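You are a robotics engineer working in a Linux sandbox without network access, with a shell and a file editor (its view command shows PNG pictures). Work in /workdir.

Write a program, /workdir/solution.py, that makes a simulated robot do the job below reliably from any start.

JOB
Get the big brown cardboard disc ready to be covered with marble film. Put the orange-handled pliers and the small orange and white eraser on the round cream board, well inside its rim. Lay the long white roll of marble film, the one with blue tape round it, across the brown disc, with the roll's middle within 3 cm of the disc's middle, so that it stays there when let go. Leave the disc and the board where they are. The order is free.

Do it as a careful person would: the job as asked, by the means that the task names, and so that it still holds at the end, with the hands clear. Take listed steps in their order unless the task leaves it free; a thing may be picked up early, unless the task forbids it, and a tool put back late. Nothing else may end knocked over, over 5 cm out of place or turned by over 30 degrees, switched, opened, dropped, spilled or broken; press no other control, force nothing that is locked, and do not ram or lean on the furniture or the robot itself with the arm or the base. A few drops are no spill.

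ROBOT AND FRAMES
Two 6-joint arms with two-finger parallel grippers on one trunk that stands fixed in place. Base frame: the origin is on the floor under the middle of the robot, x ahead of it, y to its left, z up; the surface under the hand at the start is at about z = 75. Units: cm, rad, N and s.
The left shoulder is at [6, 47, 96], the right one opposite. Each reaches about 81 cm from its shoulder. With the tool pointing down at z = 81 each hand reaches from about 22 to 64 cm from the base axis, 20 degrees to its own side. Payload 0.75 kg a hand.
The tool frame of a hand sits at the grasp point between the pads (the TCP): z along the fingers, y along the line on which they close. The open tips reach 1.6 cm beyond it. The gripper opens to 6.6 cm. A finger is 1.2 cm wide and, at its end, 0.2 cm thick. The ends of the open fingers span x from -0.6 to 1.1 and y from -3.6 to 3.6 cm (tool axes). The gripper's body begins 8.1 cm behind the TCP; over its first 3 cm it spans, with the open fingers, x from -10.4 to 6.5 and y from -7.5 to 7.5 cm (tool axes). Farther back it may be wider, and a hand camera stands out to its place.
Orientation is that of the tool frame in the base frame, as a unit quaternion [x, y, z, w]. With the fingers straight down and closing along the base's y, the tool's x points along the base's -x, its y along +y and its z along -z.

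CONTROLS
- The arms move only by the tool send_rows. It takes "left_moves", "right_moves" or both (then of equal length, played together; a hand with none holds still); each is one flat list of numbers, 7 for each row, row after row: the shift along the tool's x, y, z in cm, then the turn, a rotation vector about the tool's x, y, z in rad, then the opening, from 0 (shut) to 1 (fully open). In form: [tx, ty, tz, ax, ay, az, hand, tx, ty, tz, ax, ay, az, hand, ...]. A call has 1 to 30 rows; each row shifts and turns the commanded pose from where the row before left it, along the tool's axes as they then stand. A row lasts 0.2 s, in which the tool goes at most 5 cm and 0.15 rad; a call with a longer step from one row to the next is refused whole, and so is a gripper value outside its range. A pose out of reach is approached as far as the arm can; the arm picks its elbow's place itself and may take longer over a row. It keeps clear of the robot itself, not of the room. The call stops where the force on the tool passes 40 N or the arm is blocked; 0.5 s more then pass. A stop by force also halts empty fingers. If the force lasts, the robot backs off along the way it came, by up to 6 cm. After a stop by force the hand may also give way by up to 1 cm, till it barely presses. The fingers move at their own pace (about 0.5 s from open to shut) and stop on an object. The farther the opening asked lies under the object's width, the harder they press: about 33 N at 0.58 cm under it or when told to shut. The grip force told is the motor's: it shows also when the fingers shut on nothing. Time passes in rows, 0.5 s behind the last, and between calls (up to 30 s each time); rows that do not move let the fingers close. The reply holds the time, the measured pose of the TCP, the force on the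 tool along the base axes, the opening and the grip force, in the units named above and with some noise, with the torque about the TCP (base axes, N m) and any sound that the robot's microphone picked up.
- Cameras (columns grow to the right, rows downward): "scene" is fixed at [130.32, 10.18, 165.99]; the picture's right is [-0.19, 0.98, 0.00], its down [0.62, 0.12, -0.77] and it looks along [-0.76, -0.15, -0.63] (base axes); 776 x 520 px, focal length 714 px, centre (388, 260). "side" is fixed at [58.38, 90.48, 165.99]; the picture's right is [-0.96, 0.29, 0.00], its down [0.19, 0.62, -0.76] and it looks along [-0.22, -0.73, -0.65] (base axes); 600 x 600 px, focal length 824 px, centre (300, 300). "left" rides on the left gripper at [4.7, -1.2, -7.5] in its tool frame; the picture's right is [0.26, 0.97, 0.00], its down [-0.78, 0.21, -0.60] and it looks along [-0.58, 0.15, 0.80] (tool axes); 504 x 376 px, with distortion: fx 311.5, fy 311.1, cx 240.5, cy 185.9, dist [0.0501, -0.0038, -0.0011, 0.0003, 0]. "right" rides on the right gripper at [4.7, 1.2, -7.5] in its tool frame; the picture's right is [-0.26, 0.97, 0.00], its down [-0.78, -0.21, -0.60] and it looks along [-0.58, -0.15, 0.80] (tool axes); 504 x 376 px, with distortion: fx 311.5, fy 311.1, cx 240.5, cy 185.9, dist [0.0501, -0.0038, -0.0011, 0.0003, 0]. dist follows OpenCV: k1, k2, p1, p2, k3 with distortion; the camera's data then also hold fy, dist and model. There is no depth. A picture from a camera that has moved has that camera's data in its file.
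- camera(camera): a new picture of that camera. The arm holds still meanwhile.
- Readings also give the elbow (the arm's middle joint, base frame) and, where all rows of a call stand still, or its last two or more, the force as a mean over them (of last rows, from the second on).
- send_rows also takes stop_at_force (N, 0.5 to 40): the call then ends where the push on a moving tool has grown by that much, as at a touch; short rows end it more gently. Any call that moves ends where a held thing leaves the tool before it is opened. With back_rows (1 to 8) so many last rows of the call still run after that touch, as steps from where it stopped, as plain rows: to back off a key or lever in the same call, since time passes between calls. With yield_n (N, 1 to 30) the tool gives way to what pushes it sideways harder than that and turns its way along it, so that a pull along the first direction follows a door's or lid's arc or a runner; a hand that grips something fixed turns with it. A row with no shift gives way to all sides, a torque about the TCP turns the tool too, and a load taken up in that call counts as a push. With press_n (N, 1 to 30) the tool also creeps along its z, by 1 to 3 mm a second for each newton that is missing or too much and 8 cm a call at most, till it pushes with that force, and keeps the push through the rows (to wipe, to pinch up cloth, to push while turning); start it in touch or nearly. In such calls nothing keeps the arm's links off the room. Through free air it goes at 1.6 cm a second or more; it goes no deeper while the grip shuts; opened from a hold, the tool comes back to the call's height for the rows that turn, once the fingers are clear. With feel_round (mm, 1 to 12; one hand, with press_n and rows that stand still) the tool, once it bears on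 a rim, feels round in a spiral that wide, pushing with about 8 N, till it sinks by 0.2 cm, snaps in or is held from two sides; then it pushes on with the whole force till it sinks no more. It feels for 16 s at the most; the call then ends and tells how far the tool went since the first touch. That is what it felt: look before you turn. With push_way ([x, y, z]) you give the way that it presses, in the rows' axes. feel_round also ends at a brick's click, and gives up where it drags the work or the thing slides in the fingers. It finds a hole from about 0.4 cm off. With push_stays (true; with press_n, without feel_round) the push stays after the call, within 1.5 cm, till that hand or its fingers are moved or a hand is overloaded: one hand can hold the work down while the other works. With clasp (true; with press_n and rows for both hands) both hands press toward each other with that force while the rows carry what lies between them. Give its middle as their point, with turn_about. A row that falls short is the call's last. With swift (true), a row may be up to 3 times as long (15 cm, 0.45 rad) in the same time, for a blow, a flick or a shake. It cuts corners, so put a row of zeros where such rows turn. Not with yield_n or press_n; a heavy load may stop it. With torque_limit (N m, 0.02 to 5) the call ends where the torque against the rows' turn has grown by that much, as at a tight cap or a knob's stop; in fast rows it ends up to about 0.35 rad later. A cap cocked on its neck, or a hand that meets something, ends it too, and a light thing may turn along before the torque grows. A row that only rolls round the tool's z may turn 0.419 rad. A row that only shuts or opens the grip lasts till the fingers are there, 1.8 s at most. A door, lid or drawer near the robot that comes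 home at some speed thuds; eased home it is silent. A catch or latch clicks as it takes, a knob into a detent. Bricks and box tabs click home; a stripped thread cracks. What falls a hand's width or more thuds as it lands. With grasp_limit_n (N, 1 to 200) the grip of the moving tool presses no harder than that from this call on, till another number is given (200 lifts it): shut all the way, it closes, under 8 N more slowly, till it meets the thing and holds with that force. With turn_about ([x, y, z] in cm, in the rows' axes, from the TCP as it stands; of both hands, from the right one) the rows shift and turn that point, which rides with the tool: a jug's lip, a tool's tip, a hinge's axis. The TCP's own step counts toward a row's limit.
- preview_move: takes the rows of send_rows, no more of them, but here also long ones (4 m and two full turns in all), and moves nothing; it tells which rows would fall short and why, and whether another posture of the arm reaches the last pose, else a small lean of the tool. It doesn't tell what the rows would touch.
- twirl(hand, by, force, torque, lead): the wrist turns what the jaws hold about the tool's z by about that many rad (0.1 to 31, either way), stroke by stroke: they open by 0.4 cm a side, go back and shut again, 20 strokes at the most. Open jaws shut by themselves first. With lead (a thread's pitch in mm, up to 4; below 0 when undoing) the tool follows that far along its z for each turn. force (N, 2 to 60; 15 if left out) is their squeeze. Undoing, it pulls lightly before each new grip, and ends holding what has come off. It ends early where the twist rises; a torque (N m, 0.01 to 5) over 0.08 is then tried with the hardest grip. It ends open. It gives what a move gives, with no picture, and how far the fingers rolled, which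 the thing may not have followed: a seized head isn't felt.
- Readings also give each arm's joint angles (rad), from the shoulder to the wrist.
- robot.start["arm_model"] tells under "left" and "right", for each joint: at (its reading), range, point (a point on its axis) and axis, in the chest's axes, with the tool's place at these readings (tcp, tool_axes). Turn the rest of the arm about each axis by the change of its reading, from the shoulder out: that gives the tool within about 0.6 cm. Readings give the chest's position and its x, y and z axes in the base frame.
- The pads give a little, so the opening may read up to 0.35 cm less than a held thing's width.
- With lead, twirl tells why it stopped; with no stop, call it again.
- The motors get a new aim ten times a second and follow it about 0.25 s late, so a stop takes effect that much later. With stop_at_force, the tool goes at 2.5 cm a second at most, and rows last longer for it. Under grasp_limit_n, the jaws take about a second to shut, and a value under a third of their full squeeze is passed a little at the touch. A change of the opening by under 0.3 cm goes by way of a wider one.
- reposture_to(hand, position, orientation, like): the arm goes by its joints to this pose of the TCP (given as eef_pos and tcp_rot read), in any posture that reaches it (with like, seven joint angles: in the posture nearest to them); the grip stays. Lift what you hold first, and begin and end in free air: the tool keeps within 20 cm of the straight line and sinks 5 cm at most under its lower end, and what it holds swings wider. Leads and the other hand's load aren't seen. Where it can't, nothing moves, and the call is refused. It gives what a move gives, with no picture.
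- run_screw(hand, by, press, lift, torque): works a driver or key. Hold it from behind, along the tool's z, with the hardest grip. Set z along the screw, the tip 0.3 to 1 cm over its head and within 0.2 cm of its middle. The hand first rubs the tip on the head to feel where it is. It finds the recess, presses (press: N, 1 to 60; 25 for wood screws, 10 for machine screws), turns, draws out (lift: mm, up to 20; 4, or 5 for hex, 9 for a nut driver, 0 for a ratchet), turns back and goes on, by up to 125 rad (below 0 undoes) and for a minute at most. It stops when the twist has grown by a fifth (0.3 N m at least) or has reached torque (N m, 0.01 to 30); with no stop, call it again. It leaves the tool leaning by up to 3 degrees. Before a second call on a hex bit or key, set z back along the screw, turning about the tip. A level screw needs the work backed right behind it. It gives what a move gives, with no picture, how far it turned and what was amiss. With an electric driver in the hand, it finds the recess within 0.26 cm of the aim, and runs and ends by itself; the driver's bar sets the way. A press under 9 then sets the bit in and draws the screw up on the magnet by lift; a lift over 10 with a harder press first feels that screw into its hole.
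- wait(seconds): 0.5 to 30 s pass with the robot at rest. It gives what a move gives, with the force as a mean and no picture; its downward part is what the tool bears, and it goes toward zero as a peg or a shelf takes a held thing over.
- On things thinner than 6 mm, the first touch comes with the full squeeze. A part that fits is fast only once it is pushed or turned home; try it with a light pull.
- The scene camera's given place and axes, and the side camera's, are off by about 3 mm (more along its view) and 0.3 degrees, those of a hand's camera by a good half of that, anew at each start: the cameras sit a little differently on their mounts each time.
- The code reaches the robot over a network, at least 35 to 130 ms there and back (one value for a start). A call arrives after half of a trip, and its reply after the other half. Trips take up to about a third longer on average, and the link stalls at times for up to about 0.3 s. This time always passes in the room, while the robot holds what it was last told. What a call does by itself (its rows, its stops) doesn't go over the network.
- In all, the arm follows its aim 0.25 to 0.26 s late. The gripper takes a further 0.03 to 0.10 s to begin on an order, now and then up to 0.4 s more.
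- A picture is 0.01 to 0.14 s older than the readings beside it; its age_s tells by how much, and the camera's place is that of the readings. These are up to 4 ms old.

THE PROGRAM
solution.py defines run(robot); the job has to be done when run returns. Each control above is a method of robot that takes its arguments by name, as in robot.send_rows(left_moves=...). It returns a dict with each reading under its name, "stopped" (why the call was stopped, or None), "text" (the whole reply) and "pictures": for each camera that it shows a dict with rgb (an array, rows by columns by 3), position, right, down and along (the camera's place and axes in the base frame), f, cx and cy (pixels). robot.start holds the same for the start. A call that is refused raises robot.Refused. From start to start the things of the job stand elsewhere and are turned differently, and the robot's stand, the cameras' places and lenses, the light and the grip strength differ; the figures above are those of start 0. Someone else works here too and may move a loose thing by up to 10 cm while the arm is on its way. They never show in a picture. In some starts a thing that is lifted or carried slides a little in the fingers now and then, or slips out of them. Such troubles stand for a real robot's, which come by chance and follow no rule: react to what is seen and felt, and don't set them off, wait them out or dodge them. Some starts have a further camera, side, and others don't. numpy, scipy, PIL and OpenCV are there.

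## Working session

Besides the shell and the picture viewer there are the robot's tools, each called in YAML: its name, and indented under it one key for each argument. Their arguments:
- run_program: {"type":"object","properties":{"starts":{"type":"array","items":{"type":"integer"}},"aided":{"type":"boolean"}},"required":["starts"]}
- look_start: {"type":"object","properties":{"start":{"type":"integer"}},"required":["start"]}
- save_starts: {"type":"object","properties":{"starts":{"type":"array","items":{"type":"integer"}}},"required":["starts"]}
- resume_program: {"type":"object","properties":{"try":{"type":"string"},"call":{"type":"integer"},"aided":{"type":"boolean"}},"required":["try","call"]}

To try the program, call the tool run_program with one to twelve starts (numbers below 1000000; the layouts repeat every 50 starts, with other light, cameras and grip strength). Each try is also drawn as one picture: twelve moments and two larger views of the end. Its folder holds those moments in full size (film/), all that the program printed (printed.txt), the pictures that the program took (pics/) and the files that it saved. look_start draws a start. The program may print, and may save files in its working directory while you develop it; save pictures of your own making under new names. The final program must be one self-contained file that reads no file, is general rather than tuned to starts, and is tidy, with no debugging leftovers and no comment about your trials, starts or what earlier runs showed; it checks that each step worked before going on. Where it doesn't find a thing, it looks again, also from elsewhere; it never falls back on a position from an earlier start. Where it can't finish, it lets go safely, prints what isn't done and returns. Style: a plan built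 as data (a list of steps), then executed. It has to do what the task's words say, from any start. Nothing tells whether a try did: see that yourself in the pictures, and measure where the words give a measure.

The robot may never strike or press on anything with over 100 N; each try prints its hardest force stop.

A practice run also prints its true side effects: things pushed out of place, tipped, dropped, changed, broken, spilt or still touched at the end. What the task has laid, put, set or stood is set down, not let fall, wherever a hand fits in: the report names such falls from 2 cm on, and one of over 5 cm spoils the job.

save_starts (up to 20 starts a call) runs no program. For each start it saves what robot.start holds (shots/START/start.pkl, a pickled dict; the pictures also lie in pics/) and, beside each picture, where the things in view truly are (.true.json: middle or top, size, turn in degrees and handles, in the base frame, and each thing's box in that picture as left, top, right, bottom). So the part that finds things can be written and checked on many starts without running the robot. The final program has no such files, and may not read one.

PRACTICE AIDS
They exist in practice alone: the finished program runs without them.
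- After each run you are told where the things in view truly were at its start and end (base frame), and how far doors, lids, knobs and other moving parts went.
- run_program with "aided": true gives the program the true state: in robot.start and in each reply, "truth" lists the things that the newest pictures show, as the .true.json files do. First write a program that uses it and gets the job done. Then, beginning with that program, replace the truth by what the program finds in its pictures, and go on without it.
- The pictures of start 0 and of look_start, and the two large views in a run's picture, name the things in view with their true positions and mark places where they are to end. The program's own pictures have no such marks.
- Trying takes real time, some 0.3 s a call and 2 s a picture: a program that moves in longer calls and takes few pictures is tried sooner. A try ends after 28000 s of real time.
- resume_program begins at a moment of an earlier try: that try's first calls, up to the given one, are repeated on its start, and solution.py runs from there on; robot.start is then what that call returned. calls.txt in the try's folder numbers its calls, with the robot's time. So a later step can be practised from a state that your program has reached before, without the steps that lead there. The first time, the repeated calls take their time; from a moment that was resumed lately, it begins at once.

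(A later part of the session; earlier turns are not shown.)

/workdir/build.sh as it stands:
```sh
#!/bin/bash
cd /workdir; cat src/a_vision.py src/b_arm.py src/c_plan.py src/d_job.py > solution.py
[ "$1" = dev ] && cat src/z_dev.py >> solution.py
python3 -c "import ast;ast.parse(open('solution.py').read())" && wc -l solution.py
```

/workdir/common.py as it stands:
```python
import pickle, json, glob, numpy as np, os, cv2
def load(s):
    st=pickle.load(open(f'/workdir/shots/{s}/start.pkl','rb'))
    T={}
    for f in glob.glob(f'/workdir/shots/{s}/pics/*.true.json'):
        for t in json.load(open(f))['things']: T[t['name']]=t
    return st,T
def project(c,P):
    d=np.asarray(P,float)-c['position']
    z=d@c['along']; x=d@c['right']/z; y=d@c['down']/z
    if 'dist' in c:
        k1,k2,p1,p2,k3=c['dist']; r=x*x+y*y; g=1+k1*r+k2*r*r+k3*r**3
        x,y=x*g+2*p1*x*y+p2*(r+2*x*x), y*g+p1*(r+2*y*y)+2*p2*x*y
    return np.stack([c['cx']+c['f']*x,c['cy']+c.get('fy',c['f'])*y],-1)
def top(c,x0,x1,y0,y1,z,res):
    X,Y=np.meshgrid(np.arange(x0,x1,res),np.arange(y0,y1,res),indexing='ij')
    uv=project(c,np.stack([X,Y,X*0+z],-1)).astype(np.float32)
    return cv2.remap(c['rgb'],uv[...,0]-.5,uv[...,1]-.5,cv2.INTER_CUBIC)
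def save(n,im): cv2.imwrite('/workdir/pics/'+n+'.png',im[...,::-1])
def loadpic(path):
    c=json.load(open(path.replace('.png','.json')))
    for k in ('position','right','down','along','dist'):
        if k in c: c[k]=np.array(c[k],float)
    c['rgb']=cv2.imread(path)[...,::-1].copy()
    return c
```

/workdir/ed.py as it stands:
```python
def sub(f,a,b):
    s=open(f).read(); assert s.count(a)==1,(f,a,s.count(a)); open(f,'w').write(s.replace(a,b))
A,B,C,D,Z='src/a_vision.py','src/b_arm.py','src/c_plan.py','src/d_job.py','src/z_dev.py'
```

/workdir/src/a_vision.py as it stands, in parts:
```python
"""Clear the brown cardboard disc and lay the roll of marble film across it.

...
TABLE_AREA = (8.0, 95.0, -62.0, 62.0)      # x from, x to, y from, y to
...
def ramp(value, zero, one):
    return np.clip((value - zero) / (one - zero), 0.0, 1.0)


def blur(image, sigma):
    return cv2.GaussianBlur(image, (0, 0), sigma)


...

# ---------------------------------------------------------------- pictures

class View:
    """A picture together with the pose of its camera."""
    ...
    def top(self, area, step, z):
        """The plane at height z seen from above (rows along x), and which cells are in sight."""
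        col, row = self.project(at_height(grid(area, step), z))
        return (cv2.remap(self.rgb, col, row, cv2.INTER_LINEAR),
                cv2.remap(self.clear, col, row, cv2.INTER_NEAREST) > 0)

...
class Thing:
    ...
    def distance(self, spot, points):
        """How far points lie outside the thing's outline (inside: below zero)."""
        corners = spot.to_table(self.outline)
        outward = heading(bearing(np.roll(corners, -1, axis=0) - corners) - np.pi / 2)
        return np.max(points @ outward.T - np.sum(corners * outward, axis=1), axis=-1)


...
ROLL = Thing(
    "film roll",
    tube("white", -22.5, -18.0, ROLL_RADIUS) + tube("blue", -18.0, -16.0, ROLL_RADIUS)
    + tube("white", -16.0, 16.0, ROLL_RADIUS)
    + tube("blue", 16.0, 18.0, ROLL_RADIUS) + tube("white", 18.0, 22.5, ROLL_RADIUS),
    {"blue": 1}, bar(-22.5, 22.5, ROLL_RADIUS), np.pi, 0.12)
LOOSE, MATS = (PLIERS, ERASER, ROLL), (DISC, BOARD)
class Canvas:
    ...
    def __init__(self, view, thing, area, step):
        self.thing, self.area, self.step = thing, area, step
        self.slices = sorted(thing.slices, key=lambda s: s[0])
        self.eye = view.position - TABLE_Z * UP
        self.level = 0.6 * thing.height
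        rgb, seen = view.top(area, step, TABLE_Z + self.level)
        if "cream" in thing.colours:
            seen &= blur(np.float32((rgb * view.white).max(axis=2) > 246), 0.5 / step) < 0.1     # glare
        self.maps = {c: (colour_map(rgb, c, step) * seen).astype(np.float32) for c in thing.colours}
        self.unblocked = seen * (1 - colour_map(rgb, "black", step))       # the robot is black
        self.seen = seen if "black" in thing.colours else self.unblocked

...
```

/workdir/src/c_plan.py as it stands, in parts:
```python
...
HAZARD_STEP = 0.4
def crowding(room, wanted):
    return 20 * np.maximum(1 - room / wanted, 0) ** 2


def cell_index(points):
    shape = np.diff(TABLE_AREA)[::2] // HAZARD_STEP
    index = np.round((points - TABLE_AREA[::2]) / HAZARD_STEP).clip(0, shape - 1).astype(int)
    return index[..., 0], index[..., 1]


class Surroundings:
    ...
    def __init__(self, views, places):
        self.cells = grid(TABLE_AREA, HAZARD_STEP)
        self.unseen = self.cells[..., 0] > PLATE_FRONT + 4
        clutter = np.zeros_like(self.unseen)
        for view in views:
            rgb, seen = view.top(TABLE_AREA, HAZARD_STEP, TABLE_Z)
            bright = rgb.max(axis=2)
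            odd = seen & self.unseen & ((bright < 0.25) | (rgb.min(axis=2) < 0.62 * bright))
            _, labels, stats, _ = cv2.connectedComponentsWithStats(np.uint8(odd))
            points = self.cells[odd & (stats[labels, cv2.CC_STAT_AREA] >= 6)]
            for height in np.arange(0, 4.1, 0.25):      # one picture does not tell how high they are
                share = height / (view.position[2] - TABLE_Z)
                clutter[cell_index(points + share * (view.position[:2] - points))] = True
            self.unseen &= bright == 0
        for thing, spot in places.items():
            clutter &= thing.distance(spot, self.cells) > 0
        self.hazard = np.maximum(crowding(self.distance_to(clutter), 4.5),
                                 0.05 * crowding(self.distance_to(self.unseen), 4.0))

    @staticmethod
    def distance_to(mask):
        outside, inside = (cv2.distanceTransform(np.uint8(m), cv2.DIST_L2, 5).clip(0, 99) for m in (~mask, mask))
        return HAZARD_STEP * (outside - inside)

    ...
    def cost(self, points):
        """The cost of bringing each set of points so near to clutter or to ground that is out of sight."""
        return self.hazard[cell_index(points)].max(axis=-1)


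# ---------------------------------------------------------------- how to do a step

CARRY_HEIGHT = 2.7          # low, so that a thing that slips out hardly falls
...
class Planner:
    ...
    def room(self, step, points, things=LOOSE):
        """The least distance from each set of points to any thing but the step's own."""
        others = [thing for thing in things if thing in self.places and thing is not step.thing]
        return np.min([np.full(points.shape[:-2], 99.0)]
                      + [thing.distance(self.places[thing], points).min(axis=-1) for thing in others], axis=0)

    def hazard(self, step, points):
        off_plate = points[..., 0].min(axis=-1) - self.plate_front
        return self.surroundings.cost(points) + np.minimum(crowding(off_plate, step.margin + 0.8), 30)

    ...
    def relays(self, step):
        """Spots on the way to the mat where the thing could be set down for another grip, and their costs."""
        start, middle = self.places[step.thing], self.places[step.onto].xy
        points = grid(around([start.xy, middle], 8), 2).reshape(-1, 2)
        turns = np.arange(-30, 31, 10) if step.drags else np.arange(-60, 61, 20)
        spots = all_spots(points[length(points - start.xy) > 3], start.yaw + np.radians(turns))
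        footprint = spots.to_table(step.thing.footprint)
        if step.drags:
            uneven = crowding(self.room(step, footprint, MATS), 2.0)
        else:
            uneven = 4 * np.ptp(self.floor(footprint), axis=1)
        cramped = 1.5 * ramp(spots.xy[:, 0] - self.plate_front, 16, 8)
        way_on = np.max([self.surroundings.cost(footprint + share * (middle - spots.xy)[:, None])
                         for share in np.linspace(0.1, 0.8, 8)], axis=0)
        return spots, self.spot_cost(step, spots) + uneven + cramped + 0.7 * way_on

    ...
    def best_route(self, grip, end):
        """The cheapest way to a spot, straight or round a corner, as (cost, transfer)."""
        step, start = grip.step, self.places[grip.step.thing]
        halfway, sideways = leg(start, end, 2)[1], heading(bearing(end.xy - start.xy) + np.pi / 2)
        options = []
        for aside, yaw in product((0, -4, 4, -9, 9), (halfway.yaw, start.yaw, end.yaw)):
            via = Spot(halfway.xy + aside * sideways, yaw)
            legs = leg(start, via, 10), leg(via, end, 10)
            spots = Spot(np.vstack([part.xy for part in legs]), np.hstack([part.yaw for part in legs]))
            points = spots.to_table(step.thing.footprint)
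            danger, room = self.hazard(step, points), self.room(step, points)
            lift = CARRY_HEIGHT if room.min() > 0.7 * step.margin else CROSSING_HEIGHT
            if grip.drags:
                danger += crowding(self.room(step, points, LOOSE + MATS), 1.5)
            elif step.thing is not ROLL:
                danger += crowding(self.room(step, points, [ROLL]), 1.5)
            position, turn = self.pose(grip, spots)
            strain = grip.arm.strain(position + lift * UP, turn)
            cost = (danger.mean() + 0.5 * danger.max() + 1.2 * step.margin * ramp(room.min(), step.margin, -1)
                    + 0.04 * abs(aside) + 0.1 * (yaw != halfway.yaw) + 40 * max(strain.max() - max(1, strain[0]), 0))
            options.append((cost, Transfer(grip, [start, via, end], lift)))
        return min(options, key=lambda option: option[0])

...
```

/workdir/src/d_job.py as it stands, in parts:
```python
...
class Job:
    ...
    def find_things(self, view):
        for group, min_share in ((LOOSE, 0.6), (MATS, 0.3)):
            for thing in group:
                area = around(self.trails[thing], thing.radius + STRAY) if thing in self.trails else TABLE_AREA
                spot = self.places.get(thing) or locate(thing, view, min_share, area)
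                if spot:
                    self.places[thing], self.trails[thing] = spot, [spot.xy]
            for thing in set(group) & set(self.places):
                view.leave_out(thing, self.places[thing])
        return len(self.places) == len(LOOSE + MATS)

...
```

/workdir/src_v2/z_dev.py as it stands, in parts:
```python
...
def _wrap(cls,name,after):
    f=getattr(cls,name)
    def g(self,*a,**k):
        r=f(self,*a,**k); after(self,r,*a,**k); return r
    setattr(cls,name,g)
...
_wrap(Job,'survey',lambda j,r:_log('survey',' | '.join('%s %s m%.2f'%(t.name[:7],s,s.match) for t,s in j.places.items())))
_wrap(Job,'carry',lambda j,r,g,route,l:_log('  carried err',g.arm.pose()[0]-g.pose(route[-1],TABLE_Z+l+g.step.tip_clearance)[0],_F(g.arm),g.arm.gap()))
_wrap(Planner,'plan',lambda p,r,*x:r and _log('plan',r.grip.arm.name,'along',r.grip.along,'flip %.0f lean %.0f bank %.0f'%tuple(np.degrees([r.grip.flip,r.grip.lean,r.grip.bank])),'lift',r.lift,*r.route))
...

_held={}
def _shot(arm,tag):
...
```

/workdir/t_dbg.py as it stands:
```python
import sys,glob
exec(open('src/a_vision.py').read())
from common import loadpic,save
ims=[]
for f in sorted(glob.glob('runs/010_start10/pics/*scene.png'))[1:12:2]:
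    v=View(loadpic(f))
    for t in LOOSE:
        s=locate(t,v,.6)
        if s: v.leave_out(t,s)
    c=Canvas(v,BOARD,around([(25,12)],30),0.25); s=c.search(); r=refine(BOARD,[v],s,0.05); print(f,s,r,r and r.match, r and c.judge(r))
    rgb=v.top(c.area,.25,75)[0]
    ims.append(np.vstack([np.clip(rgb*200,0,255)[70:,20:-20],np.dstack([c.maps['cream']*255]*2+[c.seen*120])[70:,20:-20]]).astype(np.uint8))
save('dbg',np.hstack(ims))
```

View /workdir/pics/dbg.png

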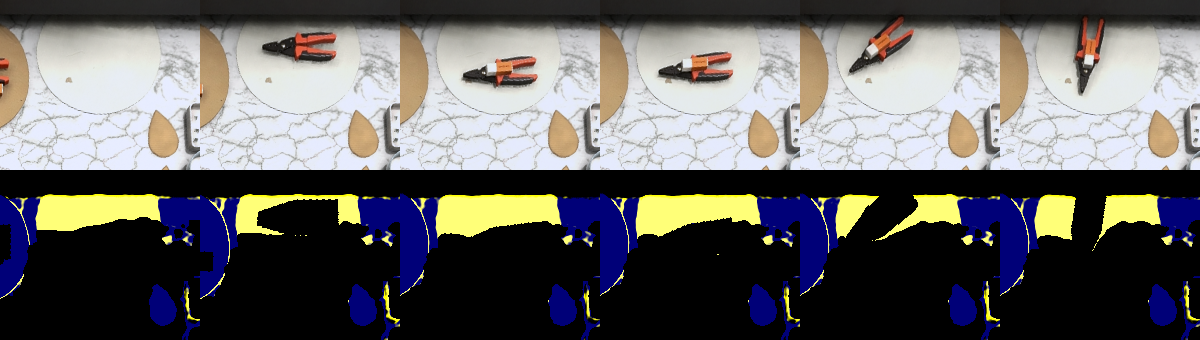

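View /workdir/pics/plan0.png

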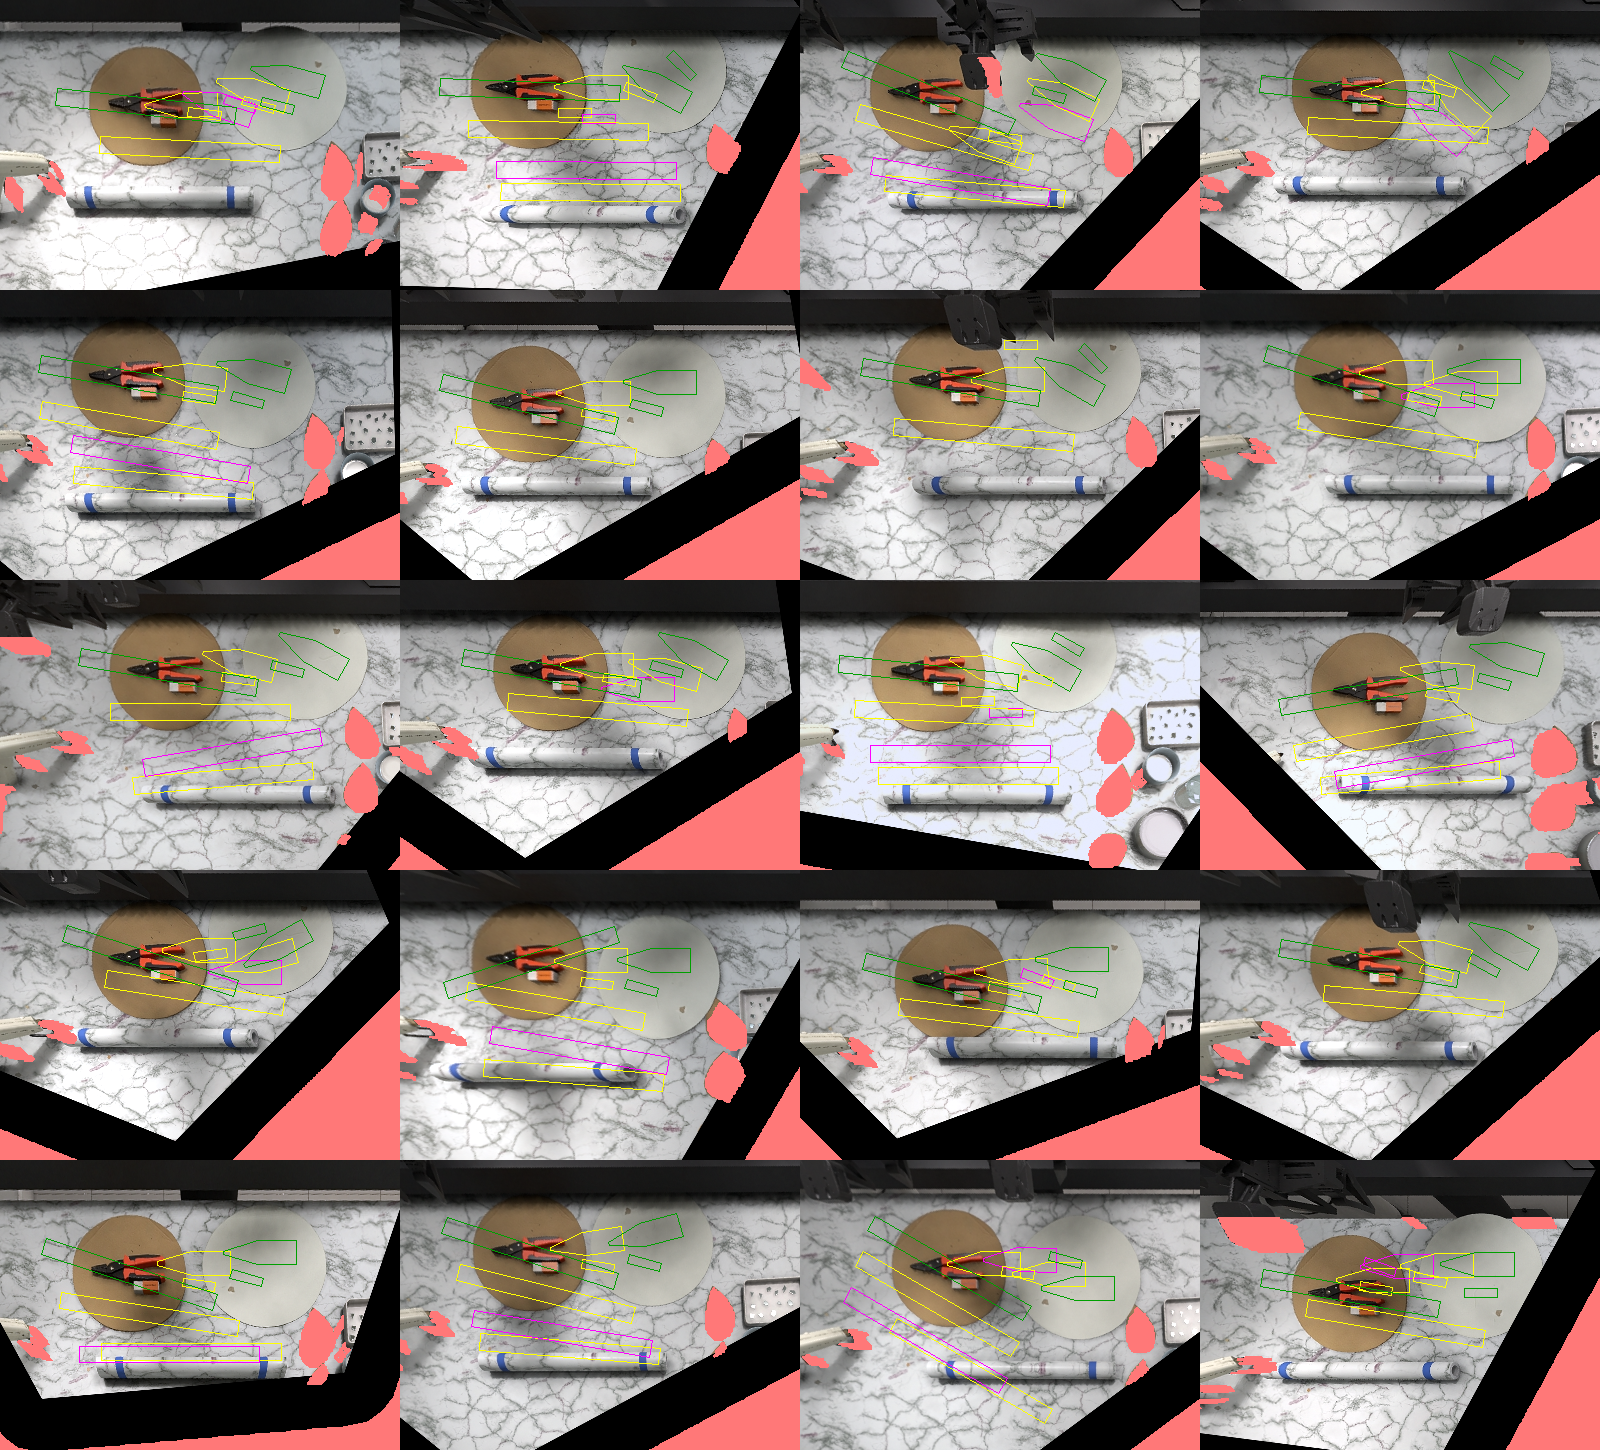

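```bash
cd /workdir && python3 - <<'EOF'
from ed import *
sub(A,"seen &= blur(np.float32((rgb * view.white).max(axis=2) > 246), 0.5 / step) < 0.1     # glare","seen &= blur(rgb[..., 1], 0.4 / step) * view.white[1] < 247       # glare washes the tint out")
sub(D,"(MATS, 0.3)","(MATS, 0.2)")
EOF
python3 t_dbg.py; cat > t_haz.py <<'EOF'
import sys
exec(''.join(open('src/'+f).read() for f in ('a_vision.py','b_arm.py','c_plan.py')))
from common import load,save
def one(s):
    st,T=load(s); v=View(st['pictures']['scene'])
    d=np.array(T['cardboard disc']['centre'][:2]); a=np.radians(T['cardboard disc']['yaw']+90)
    R=np.array([[np.cos(a),-np.sin(a)],[np.sin(a),np.cos(a)]]); n=d+R@[16,-21]
    ar=(n[0]-14,n[0]+18,n[1]-20,n[1]+12)
    rgb,seen=v.top(ar,0.4,75); b=rgb.max(2)
    im=np.clip(rgb*200,0,255).astype(np.uint8)[:80,:80]; b=b[:80,:80]; rgb=rgb[:80,:80]; seen=seen[:80,:80]
    ref=cv2.medianBlur(np.uint8(b*150),31)/150
    tint=blur(np.log((rgb[...,1]+.02)/(rgb[...,2]+.02)),1)
    im[(tint>0.06)&seen]=(255,255,0); im[(b<0.45*ref)&seen]=(0,255,0); im[seen&((b<.25)|(rgb.min(2)<.62*b))]=(255,0,0)
    im=cv2.resize(im,None,fx=2,fy=2,interpolation=0); cv2.putText(im,str(s),(5,20),0,0.6,(0,0,255),2)
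    return im
ims=[one(s) for s in range(40)]
save('haz',np.vstack([np.hstack(ims[i:i+8]) for i in range(0,40,8)]))
EOF
python3 t_haz.py
```

```text
runs/010_start10/pics/004_scene.png (25.5, 11.5) at 0 deg (24.6, 11.6) at 2 deg 0.9807789921760559 (np.float32(0.36806428), np.float32(0.95641285))
runs/010_start10/pics/130_scene.png (25.8, 11.5) at 0 deg (24.5, 11.4) at 5 deg 0.9874155521392822 (np.float32(0.22212076), np.float32(0.9424933))
runs/010_start10/pics/204_scene.png (25.8, 11.5) at 0 deg (24.8, 11.4) at 3 deg 0.9794155955314636 (np.float32(0.36835957), np.float32(0.93860555))
runs/010_start10/pics/281_scene.png (26.0, 11.5) at 0 deg (24.8, 11.4) at 3 deg 0.9830883741378784 (np.float32(0.3413429), np.float32(0.94170326))
runs/010_start10/pics/341_scene.png (26.0, 11.5) at 0 deg (24.8, 11.5) at 3 deg 0.9659467935562134 (np.float32(0.26492825), np.float32(0.9037069))
runs/010_start10/pics/460_scene.png (26.0, 11.2) at 0 deg (24.9, 11.3) at 2 deg 0.9752221703529358 (np.float32(0.3250385), np.float32(0.927365))
```

View /workdir/pics/haz.png

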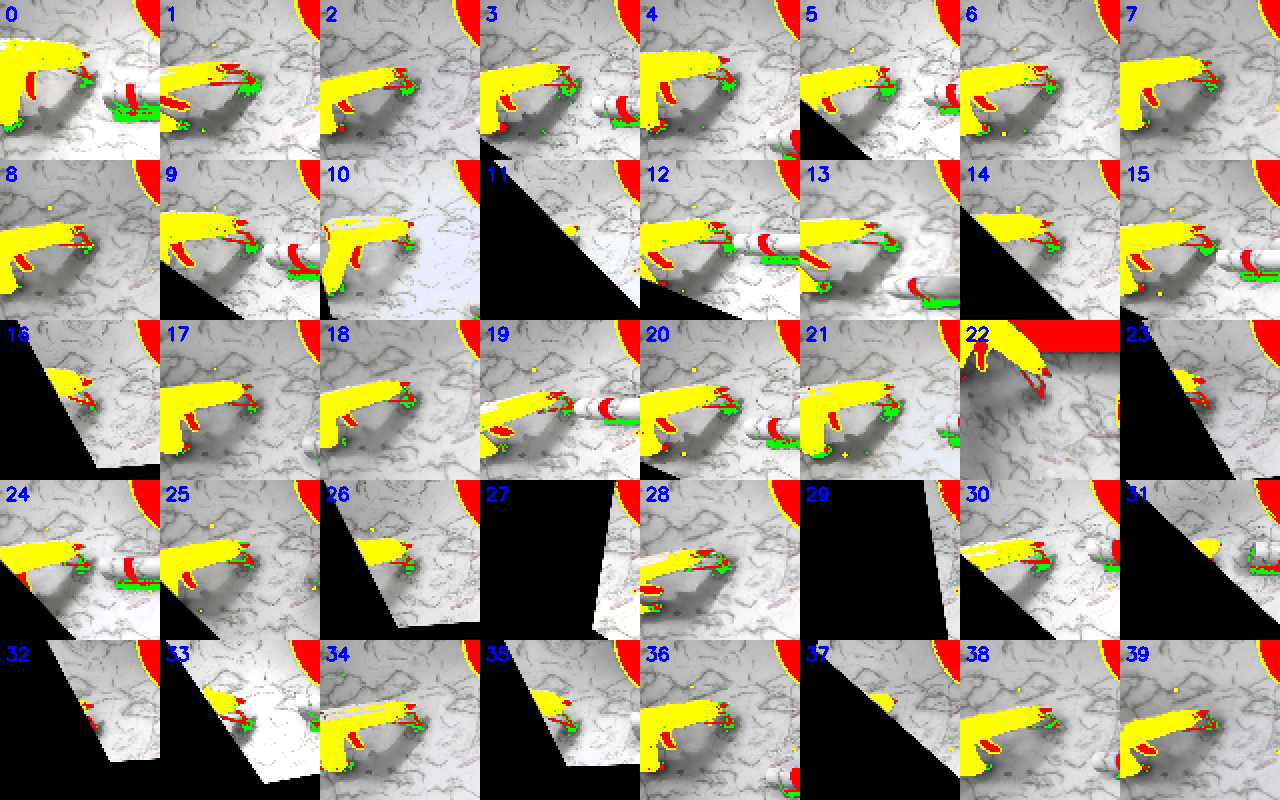

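```bash
cd /workdir && python3 - <<'EOF'
from ed import *
sub(A,"view.white[1] < 247 ","view.white[1] < 241 ")
sub(C,'''            odd = seen & self.unseen & ((bright < 0.25) | (rgb.min(axis=2) < 0.62 * bright))
''','''            yellowish = blur(rgb[..., 1] - 1.07 * rgb[..., 2], 1.0) > 0
            odd = seen & free & self.unseen & ((bright < 0.3) | (rgb.min(axis=2) < 0.62 * bright) | yellowish)
''')
sub(C,'''        clutter = np.zeros_like(self.unseen)
''','''        clutter, free = np.zeros_like(self.unseen), np.ones_like(self.unseen)
        for thing, spot in places.items():
            free &= thing.distance(spot, self.cells) > (1.5 if thing in MATS else 0.5)
''')
sub(C,'''        for thing, spot in places.items():
            clutter &= thing.distance(spot, self.cells) > 0
        self.hazard = np.maximum(crowding(self.distance_to(clutter), 4.5),''','''        self.hazard = np.maximum(crowding(self.distance_to(clutter & free), 4.5),''')
s=open(Z).read()
s=s.replace("_wrap(Job,'carry'","""def _sv(j,r):
    if not hasattr(j,'_n'): j._n=0
    j._n+=1
    if j._n in (1,3):
        h=j.surroundings.hazard; cv2.imwrite('hazard%d.png'%j._n,np.uint8(np.clip(h*12,0,255)))
        for k,v in enumerate(j.overviews): cv2.imwrite('over%d.png'%k,np.uint8(np.clip(v.top(TABLE_AREA,HAZARD_STEP,75)[0]*200,0,255))[...,::-1])
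_wrap(Job,'survey',_sv)
_wrap(Job,'carry'""")
s=s[:s.index('_held={}')]
open(Z,'w').write(s)
EOF
python3 t_dbg.py; time python3 t_plan.py 20 40; ./build.sh dev
```

```text
runs/010_start10/pics/004_scene.png (25.2, 11.5) at 0 deg (24.9, 11.5) at 1 deg 0.9972286820411682 (np.float32(0.3254027), np.float32(0.96607107))
runs/010_start10/pics/130_scene.png (25.8, 11.5) at 0 deg (24.8, 11.4) at 5 deg 1.018890142440796 (np.float32(0.19573833), np.float32(0.9837655))
runs/010_start10/pics/204_scene.png (25.8, 11.5) at 0 deg (25.0, 11.4) at 2 deg 0.9974921941757202 (np.float32(0.34515053), np.float32(0.980303))
runs/010_start10/pics/281_scene.png (26.0, 11.2) at 0 deg (25.1, 11.5) at 2 deg 0.9913003444671631 (np.float32(0.31756598), np.float32(0.9555353))
runs/010_start10/pics/341_scene.png (26.0, 11.5) at 0 deg (25.0, 11.5) at 3 deg 0.9862486720085144 (np.float32(0.23242065), np.float32(0.9353321))
runs/010_start10/pics/460_scene.png (25.8, 11.2) at 0 deg (25.1, 11.4) at -1 deg 0.9876223206520081 (np.float32(0.2874571), np.float32(0.95090854))
20 | pR l25 t20 h3.7 | pL l10 t10 h2.7 d2.8 | eR l25 t29 h2.7 d5.2 | fR l29 b t2 h2.7 d0.0 14s
21 | pR l18 t0 h3.7 | pLf l 0 t1 h2.7 d2.1 | eLf l25 t1 h2.7 d5.2 | fR l29 b a-13 t10 h2.7 | fR l29 b t4 h2.7 d0.0 18s
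22 | pR l 0 t40 h3.7 | pLf l18 t4 h2.7 d2.1 | eR l18 t60 h2.7 | eLf l10 t2 h2.7 d5.2 | fR l20 t31 h2.7 d0.0 15s
23 | pR l25 t1 h3.7 d3.5 | eR l25 t15 h2.7 d5.2 | fR l29 b a-18 t0 h2.7 | fR l29 b t18 h2.7 d0.0 15s
24 | pR l25 t1 h3.7 d2.8 | eR l25 t15 h2.7 d5.2 | fR l10 t18 h3.7 d0.0 12s
25 | pR l25 t0 h3.7 d2.8 | eR l25 t15 h2.7 d5.2 | fR l29 b t18 h2.7 d0.0 10s
26 | pR l25 t14 h3.7 d2.8 | eR l18 t0 h2.7 | eLf l10 t0 h2.7 d5.2 | fR l20 b a-18 t0 h2.7 | fR l29 b t2 h2.7 d0.0 14s
27 | pR l25 t0 h3.7 d4.2 | eR l25 t29 h2.7 d5.2 | fR l29 b a-18 t30 h2.7 | fR l29 b t4 h2.7 d0.0 16s
28 | pR l18 t30 h3.7 d3.5 | eR l10 t0 h2.7 | eLf l18 t48 h3.7 d5.2 | fR l29 b t18 h2.7 d0.0 12s
29 | pR l25 t31 h3.7 d4.2 | eLf l25 t41 h3.7 d3.8 | fR l29 b t18 h2.7 d0.0 14s
30 | pR l25 t1 h3.7 d3.5 | eR l25 t15 h2.7 d5.2 | fR l29 b t14 h2.7 d0.0 10s
31 | pLf l25 t1 h3.7 d2.1 | eLf l25 t19 h2.7 d5.2 | fR l29 b t10 h2.7 d0.0 11s
32 | pLf l25 t16 h3.7 d2.1 | eLf l18 t16 h2.7 d5.2 | fLf l20 b t18 h2.7 d0.0 15s
33 | pR l25 t31 h3.7 d4.2 | eR l10 t0 h2.7 | eLf l25 t31 h3.7 d4.5 | fR l20 t3 h2.7 d0.0 15s
34 | pLf l25 t0 h3.7 d2.1 | eLf l18 t2 h2.7 d5.2 | fLf l29 b t14 h2.7 d0.0 12s
35 | pLf l25 t1 h3.7 d2.1 | eLf l25 t15 h2.7 d5.2 | fLf l29 b t18 h3.7 d0.0 14s
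36 | pR l25 t1 h3.7 d2.8 | eR l25 t15 h2.7 d5.2 | fR l20 b t18 h2.7 d0.0 12s
37 | pLf l25 t32 h3.7 d2.1 | eLf l18 t11 h2.7 d5.2 | fLf l29 b t10 h2.7 d0.0 15s
38 | pR l25 t0 h3.7 d2.8 | eR l25 t15 h2.7 d5.2 | fR l29 b t10 h2.7 d0.0 9s
39 | pR l25 t1 h3.7 d3.5 | eR l25 t16 h2.7 d4.5 | fR l29 b t30 h2.7 d0.0 10s
1275 solution.py
real	2m47.511s
user	5m3.978s
sys	0m3.595s
```

View /workdir/pics/plan0.png

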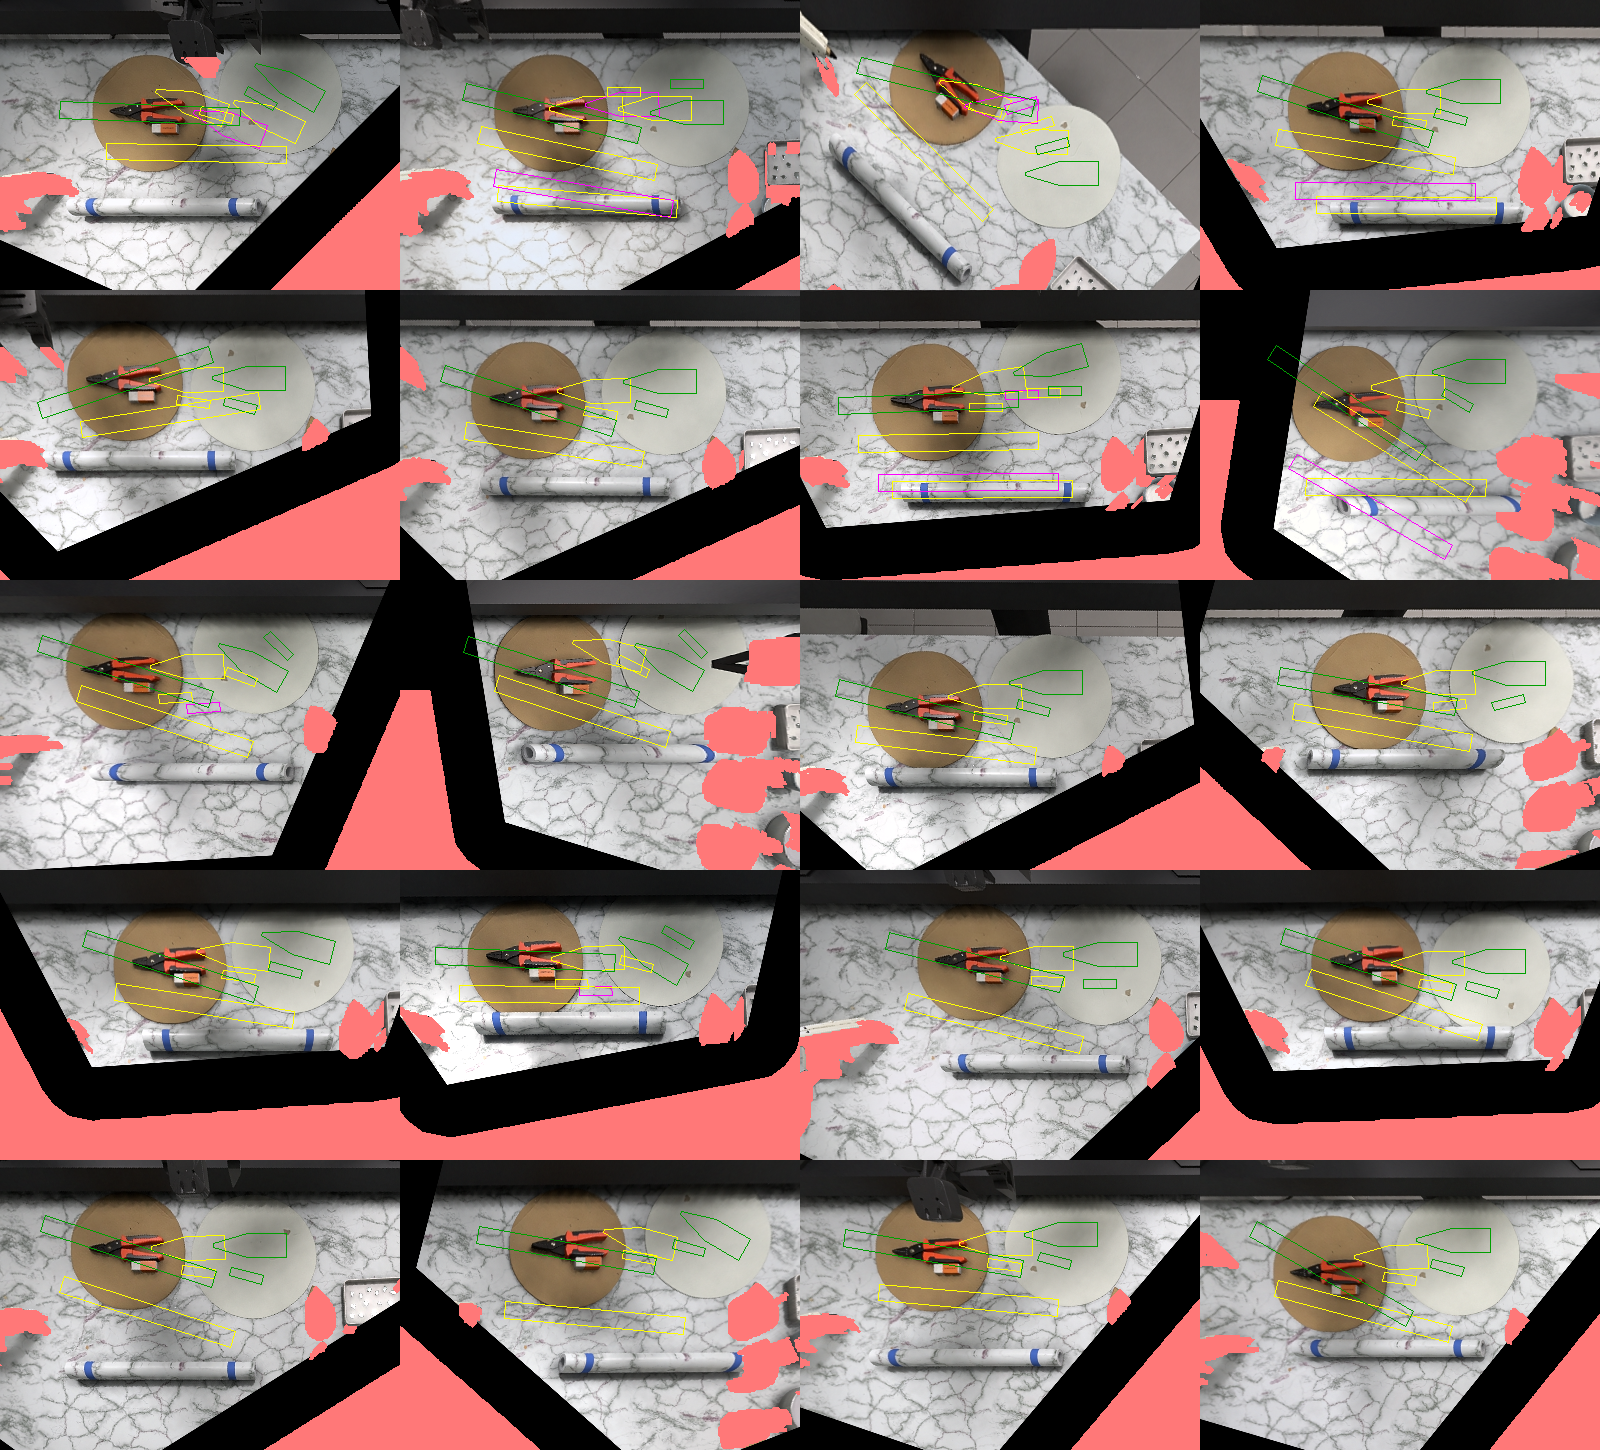

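```bash
cd /workdir && python3 - <<'EOF'
from ed import *
sub(D,"(MATS, 0.2)","(MATS, 0.15)")
sub(C,'''                                 0.05 * crowding(self.distance_to(self.unseen), 4.0))
''','''                                 0.05 * crowding(self.distance_to(self.unseen), 4.0))
        table = np.zeros(free.shape, np.uint8)          # between things that lie on it, there surely is table
        if not free.all():
            cv2.fillConvexPoly(table, cv2.convexHull(np.int32(np.argwhere(~free)[:, ::-1])), 1)
        self.brink = 0.3 * crowding(self.distance_to(table == 0), 11.0)
''')
sub(C,'''        return self.hazard[cell_index(points)].max(axis=-1)
''','''        return self.hazard[cell_index(points)].max(axis=-1)

    def brink_cost(self, spots):
        return self.brink[cell_index(spots.xy)]
''')
sub(C,'''        cramped = 1.5 * ramp(spots.xy[:, 0] - self.plate_front, 16, 8)
''','''        cramped = 1.5 * ramp(spots.xy[:, 0] - self.plate_front, 16, 8)
        if not step.drags:
            cramped += 2 * self.surroundings.brink_cost(spots)
''')
sub(C,'''                danger += crowding(self.room(step, points, [ROLL]), 1.5)
''','''                danger += crowding(self.room(step, points, [ROLL]), 1.5) + self.surroundings.brink_cost(spots)
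''')
EOF
python3 t_plan.py 22 24; ./build.sh dev
```

```text
22 | pR l 0 t40 h3.7 | pLf l18 t4 h2.7 d2.1 | eR l18 t60 h2.7 | eLf l10 t2 h2.7 d5.2 | fR l20 t31 h2.7 d0.0 21s
23 | pR l25 t1 h3.7 d3.5 | eR l25 t15 h2.7 d5.2 | fR l29 b a-18 t0 h2.7 | fR l29 b t18 h2.7 d0.0 21s
1284 solution.py
```

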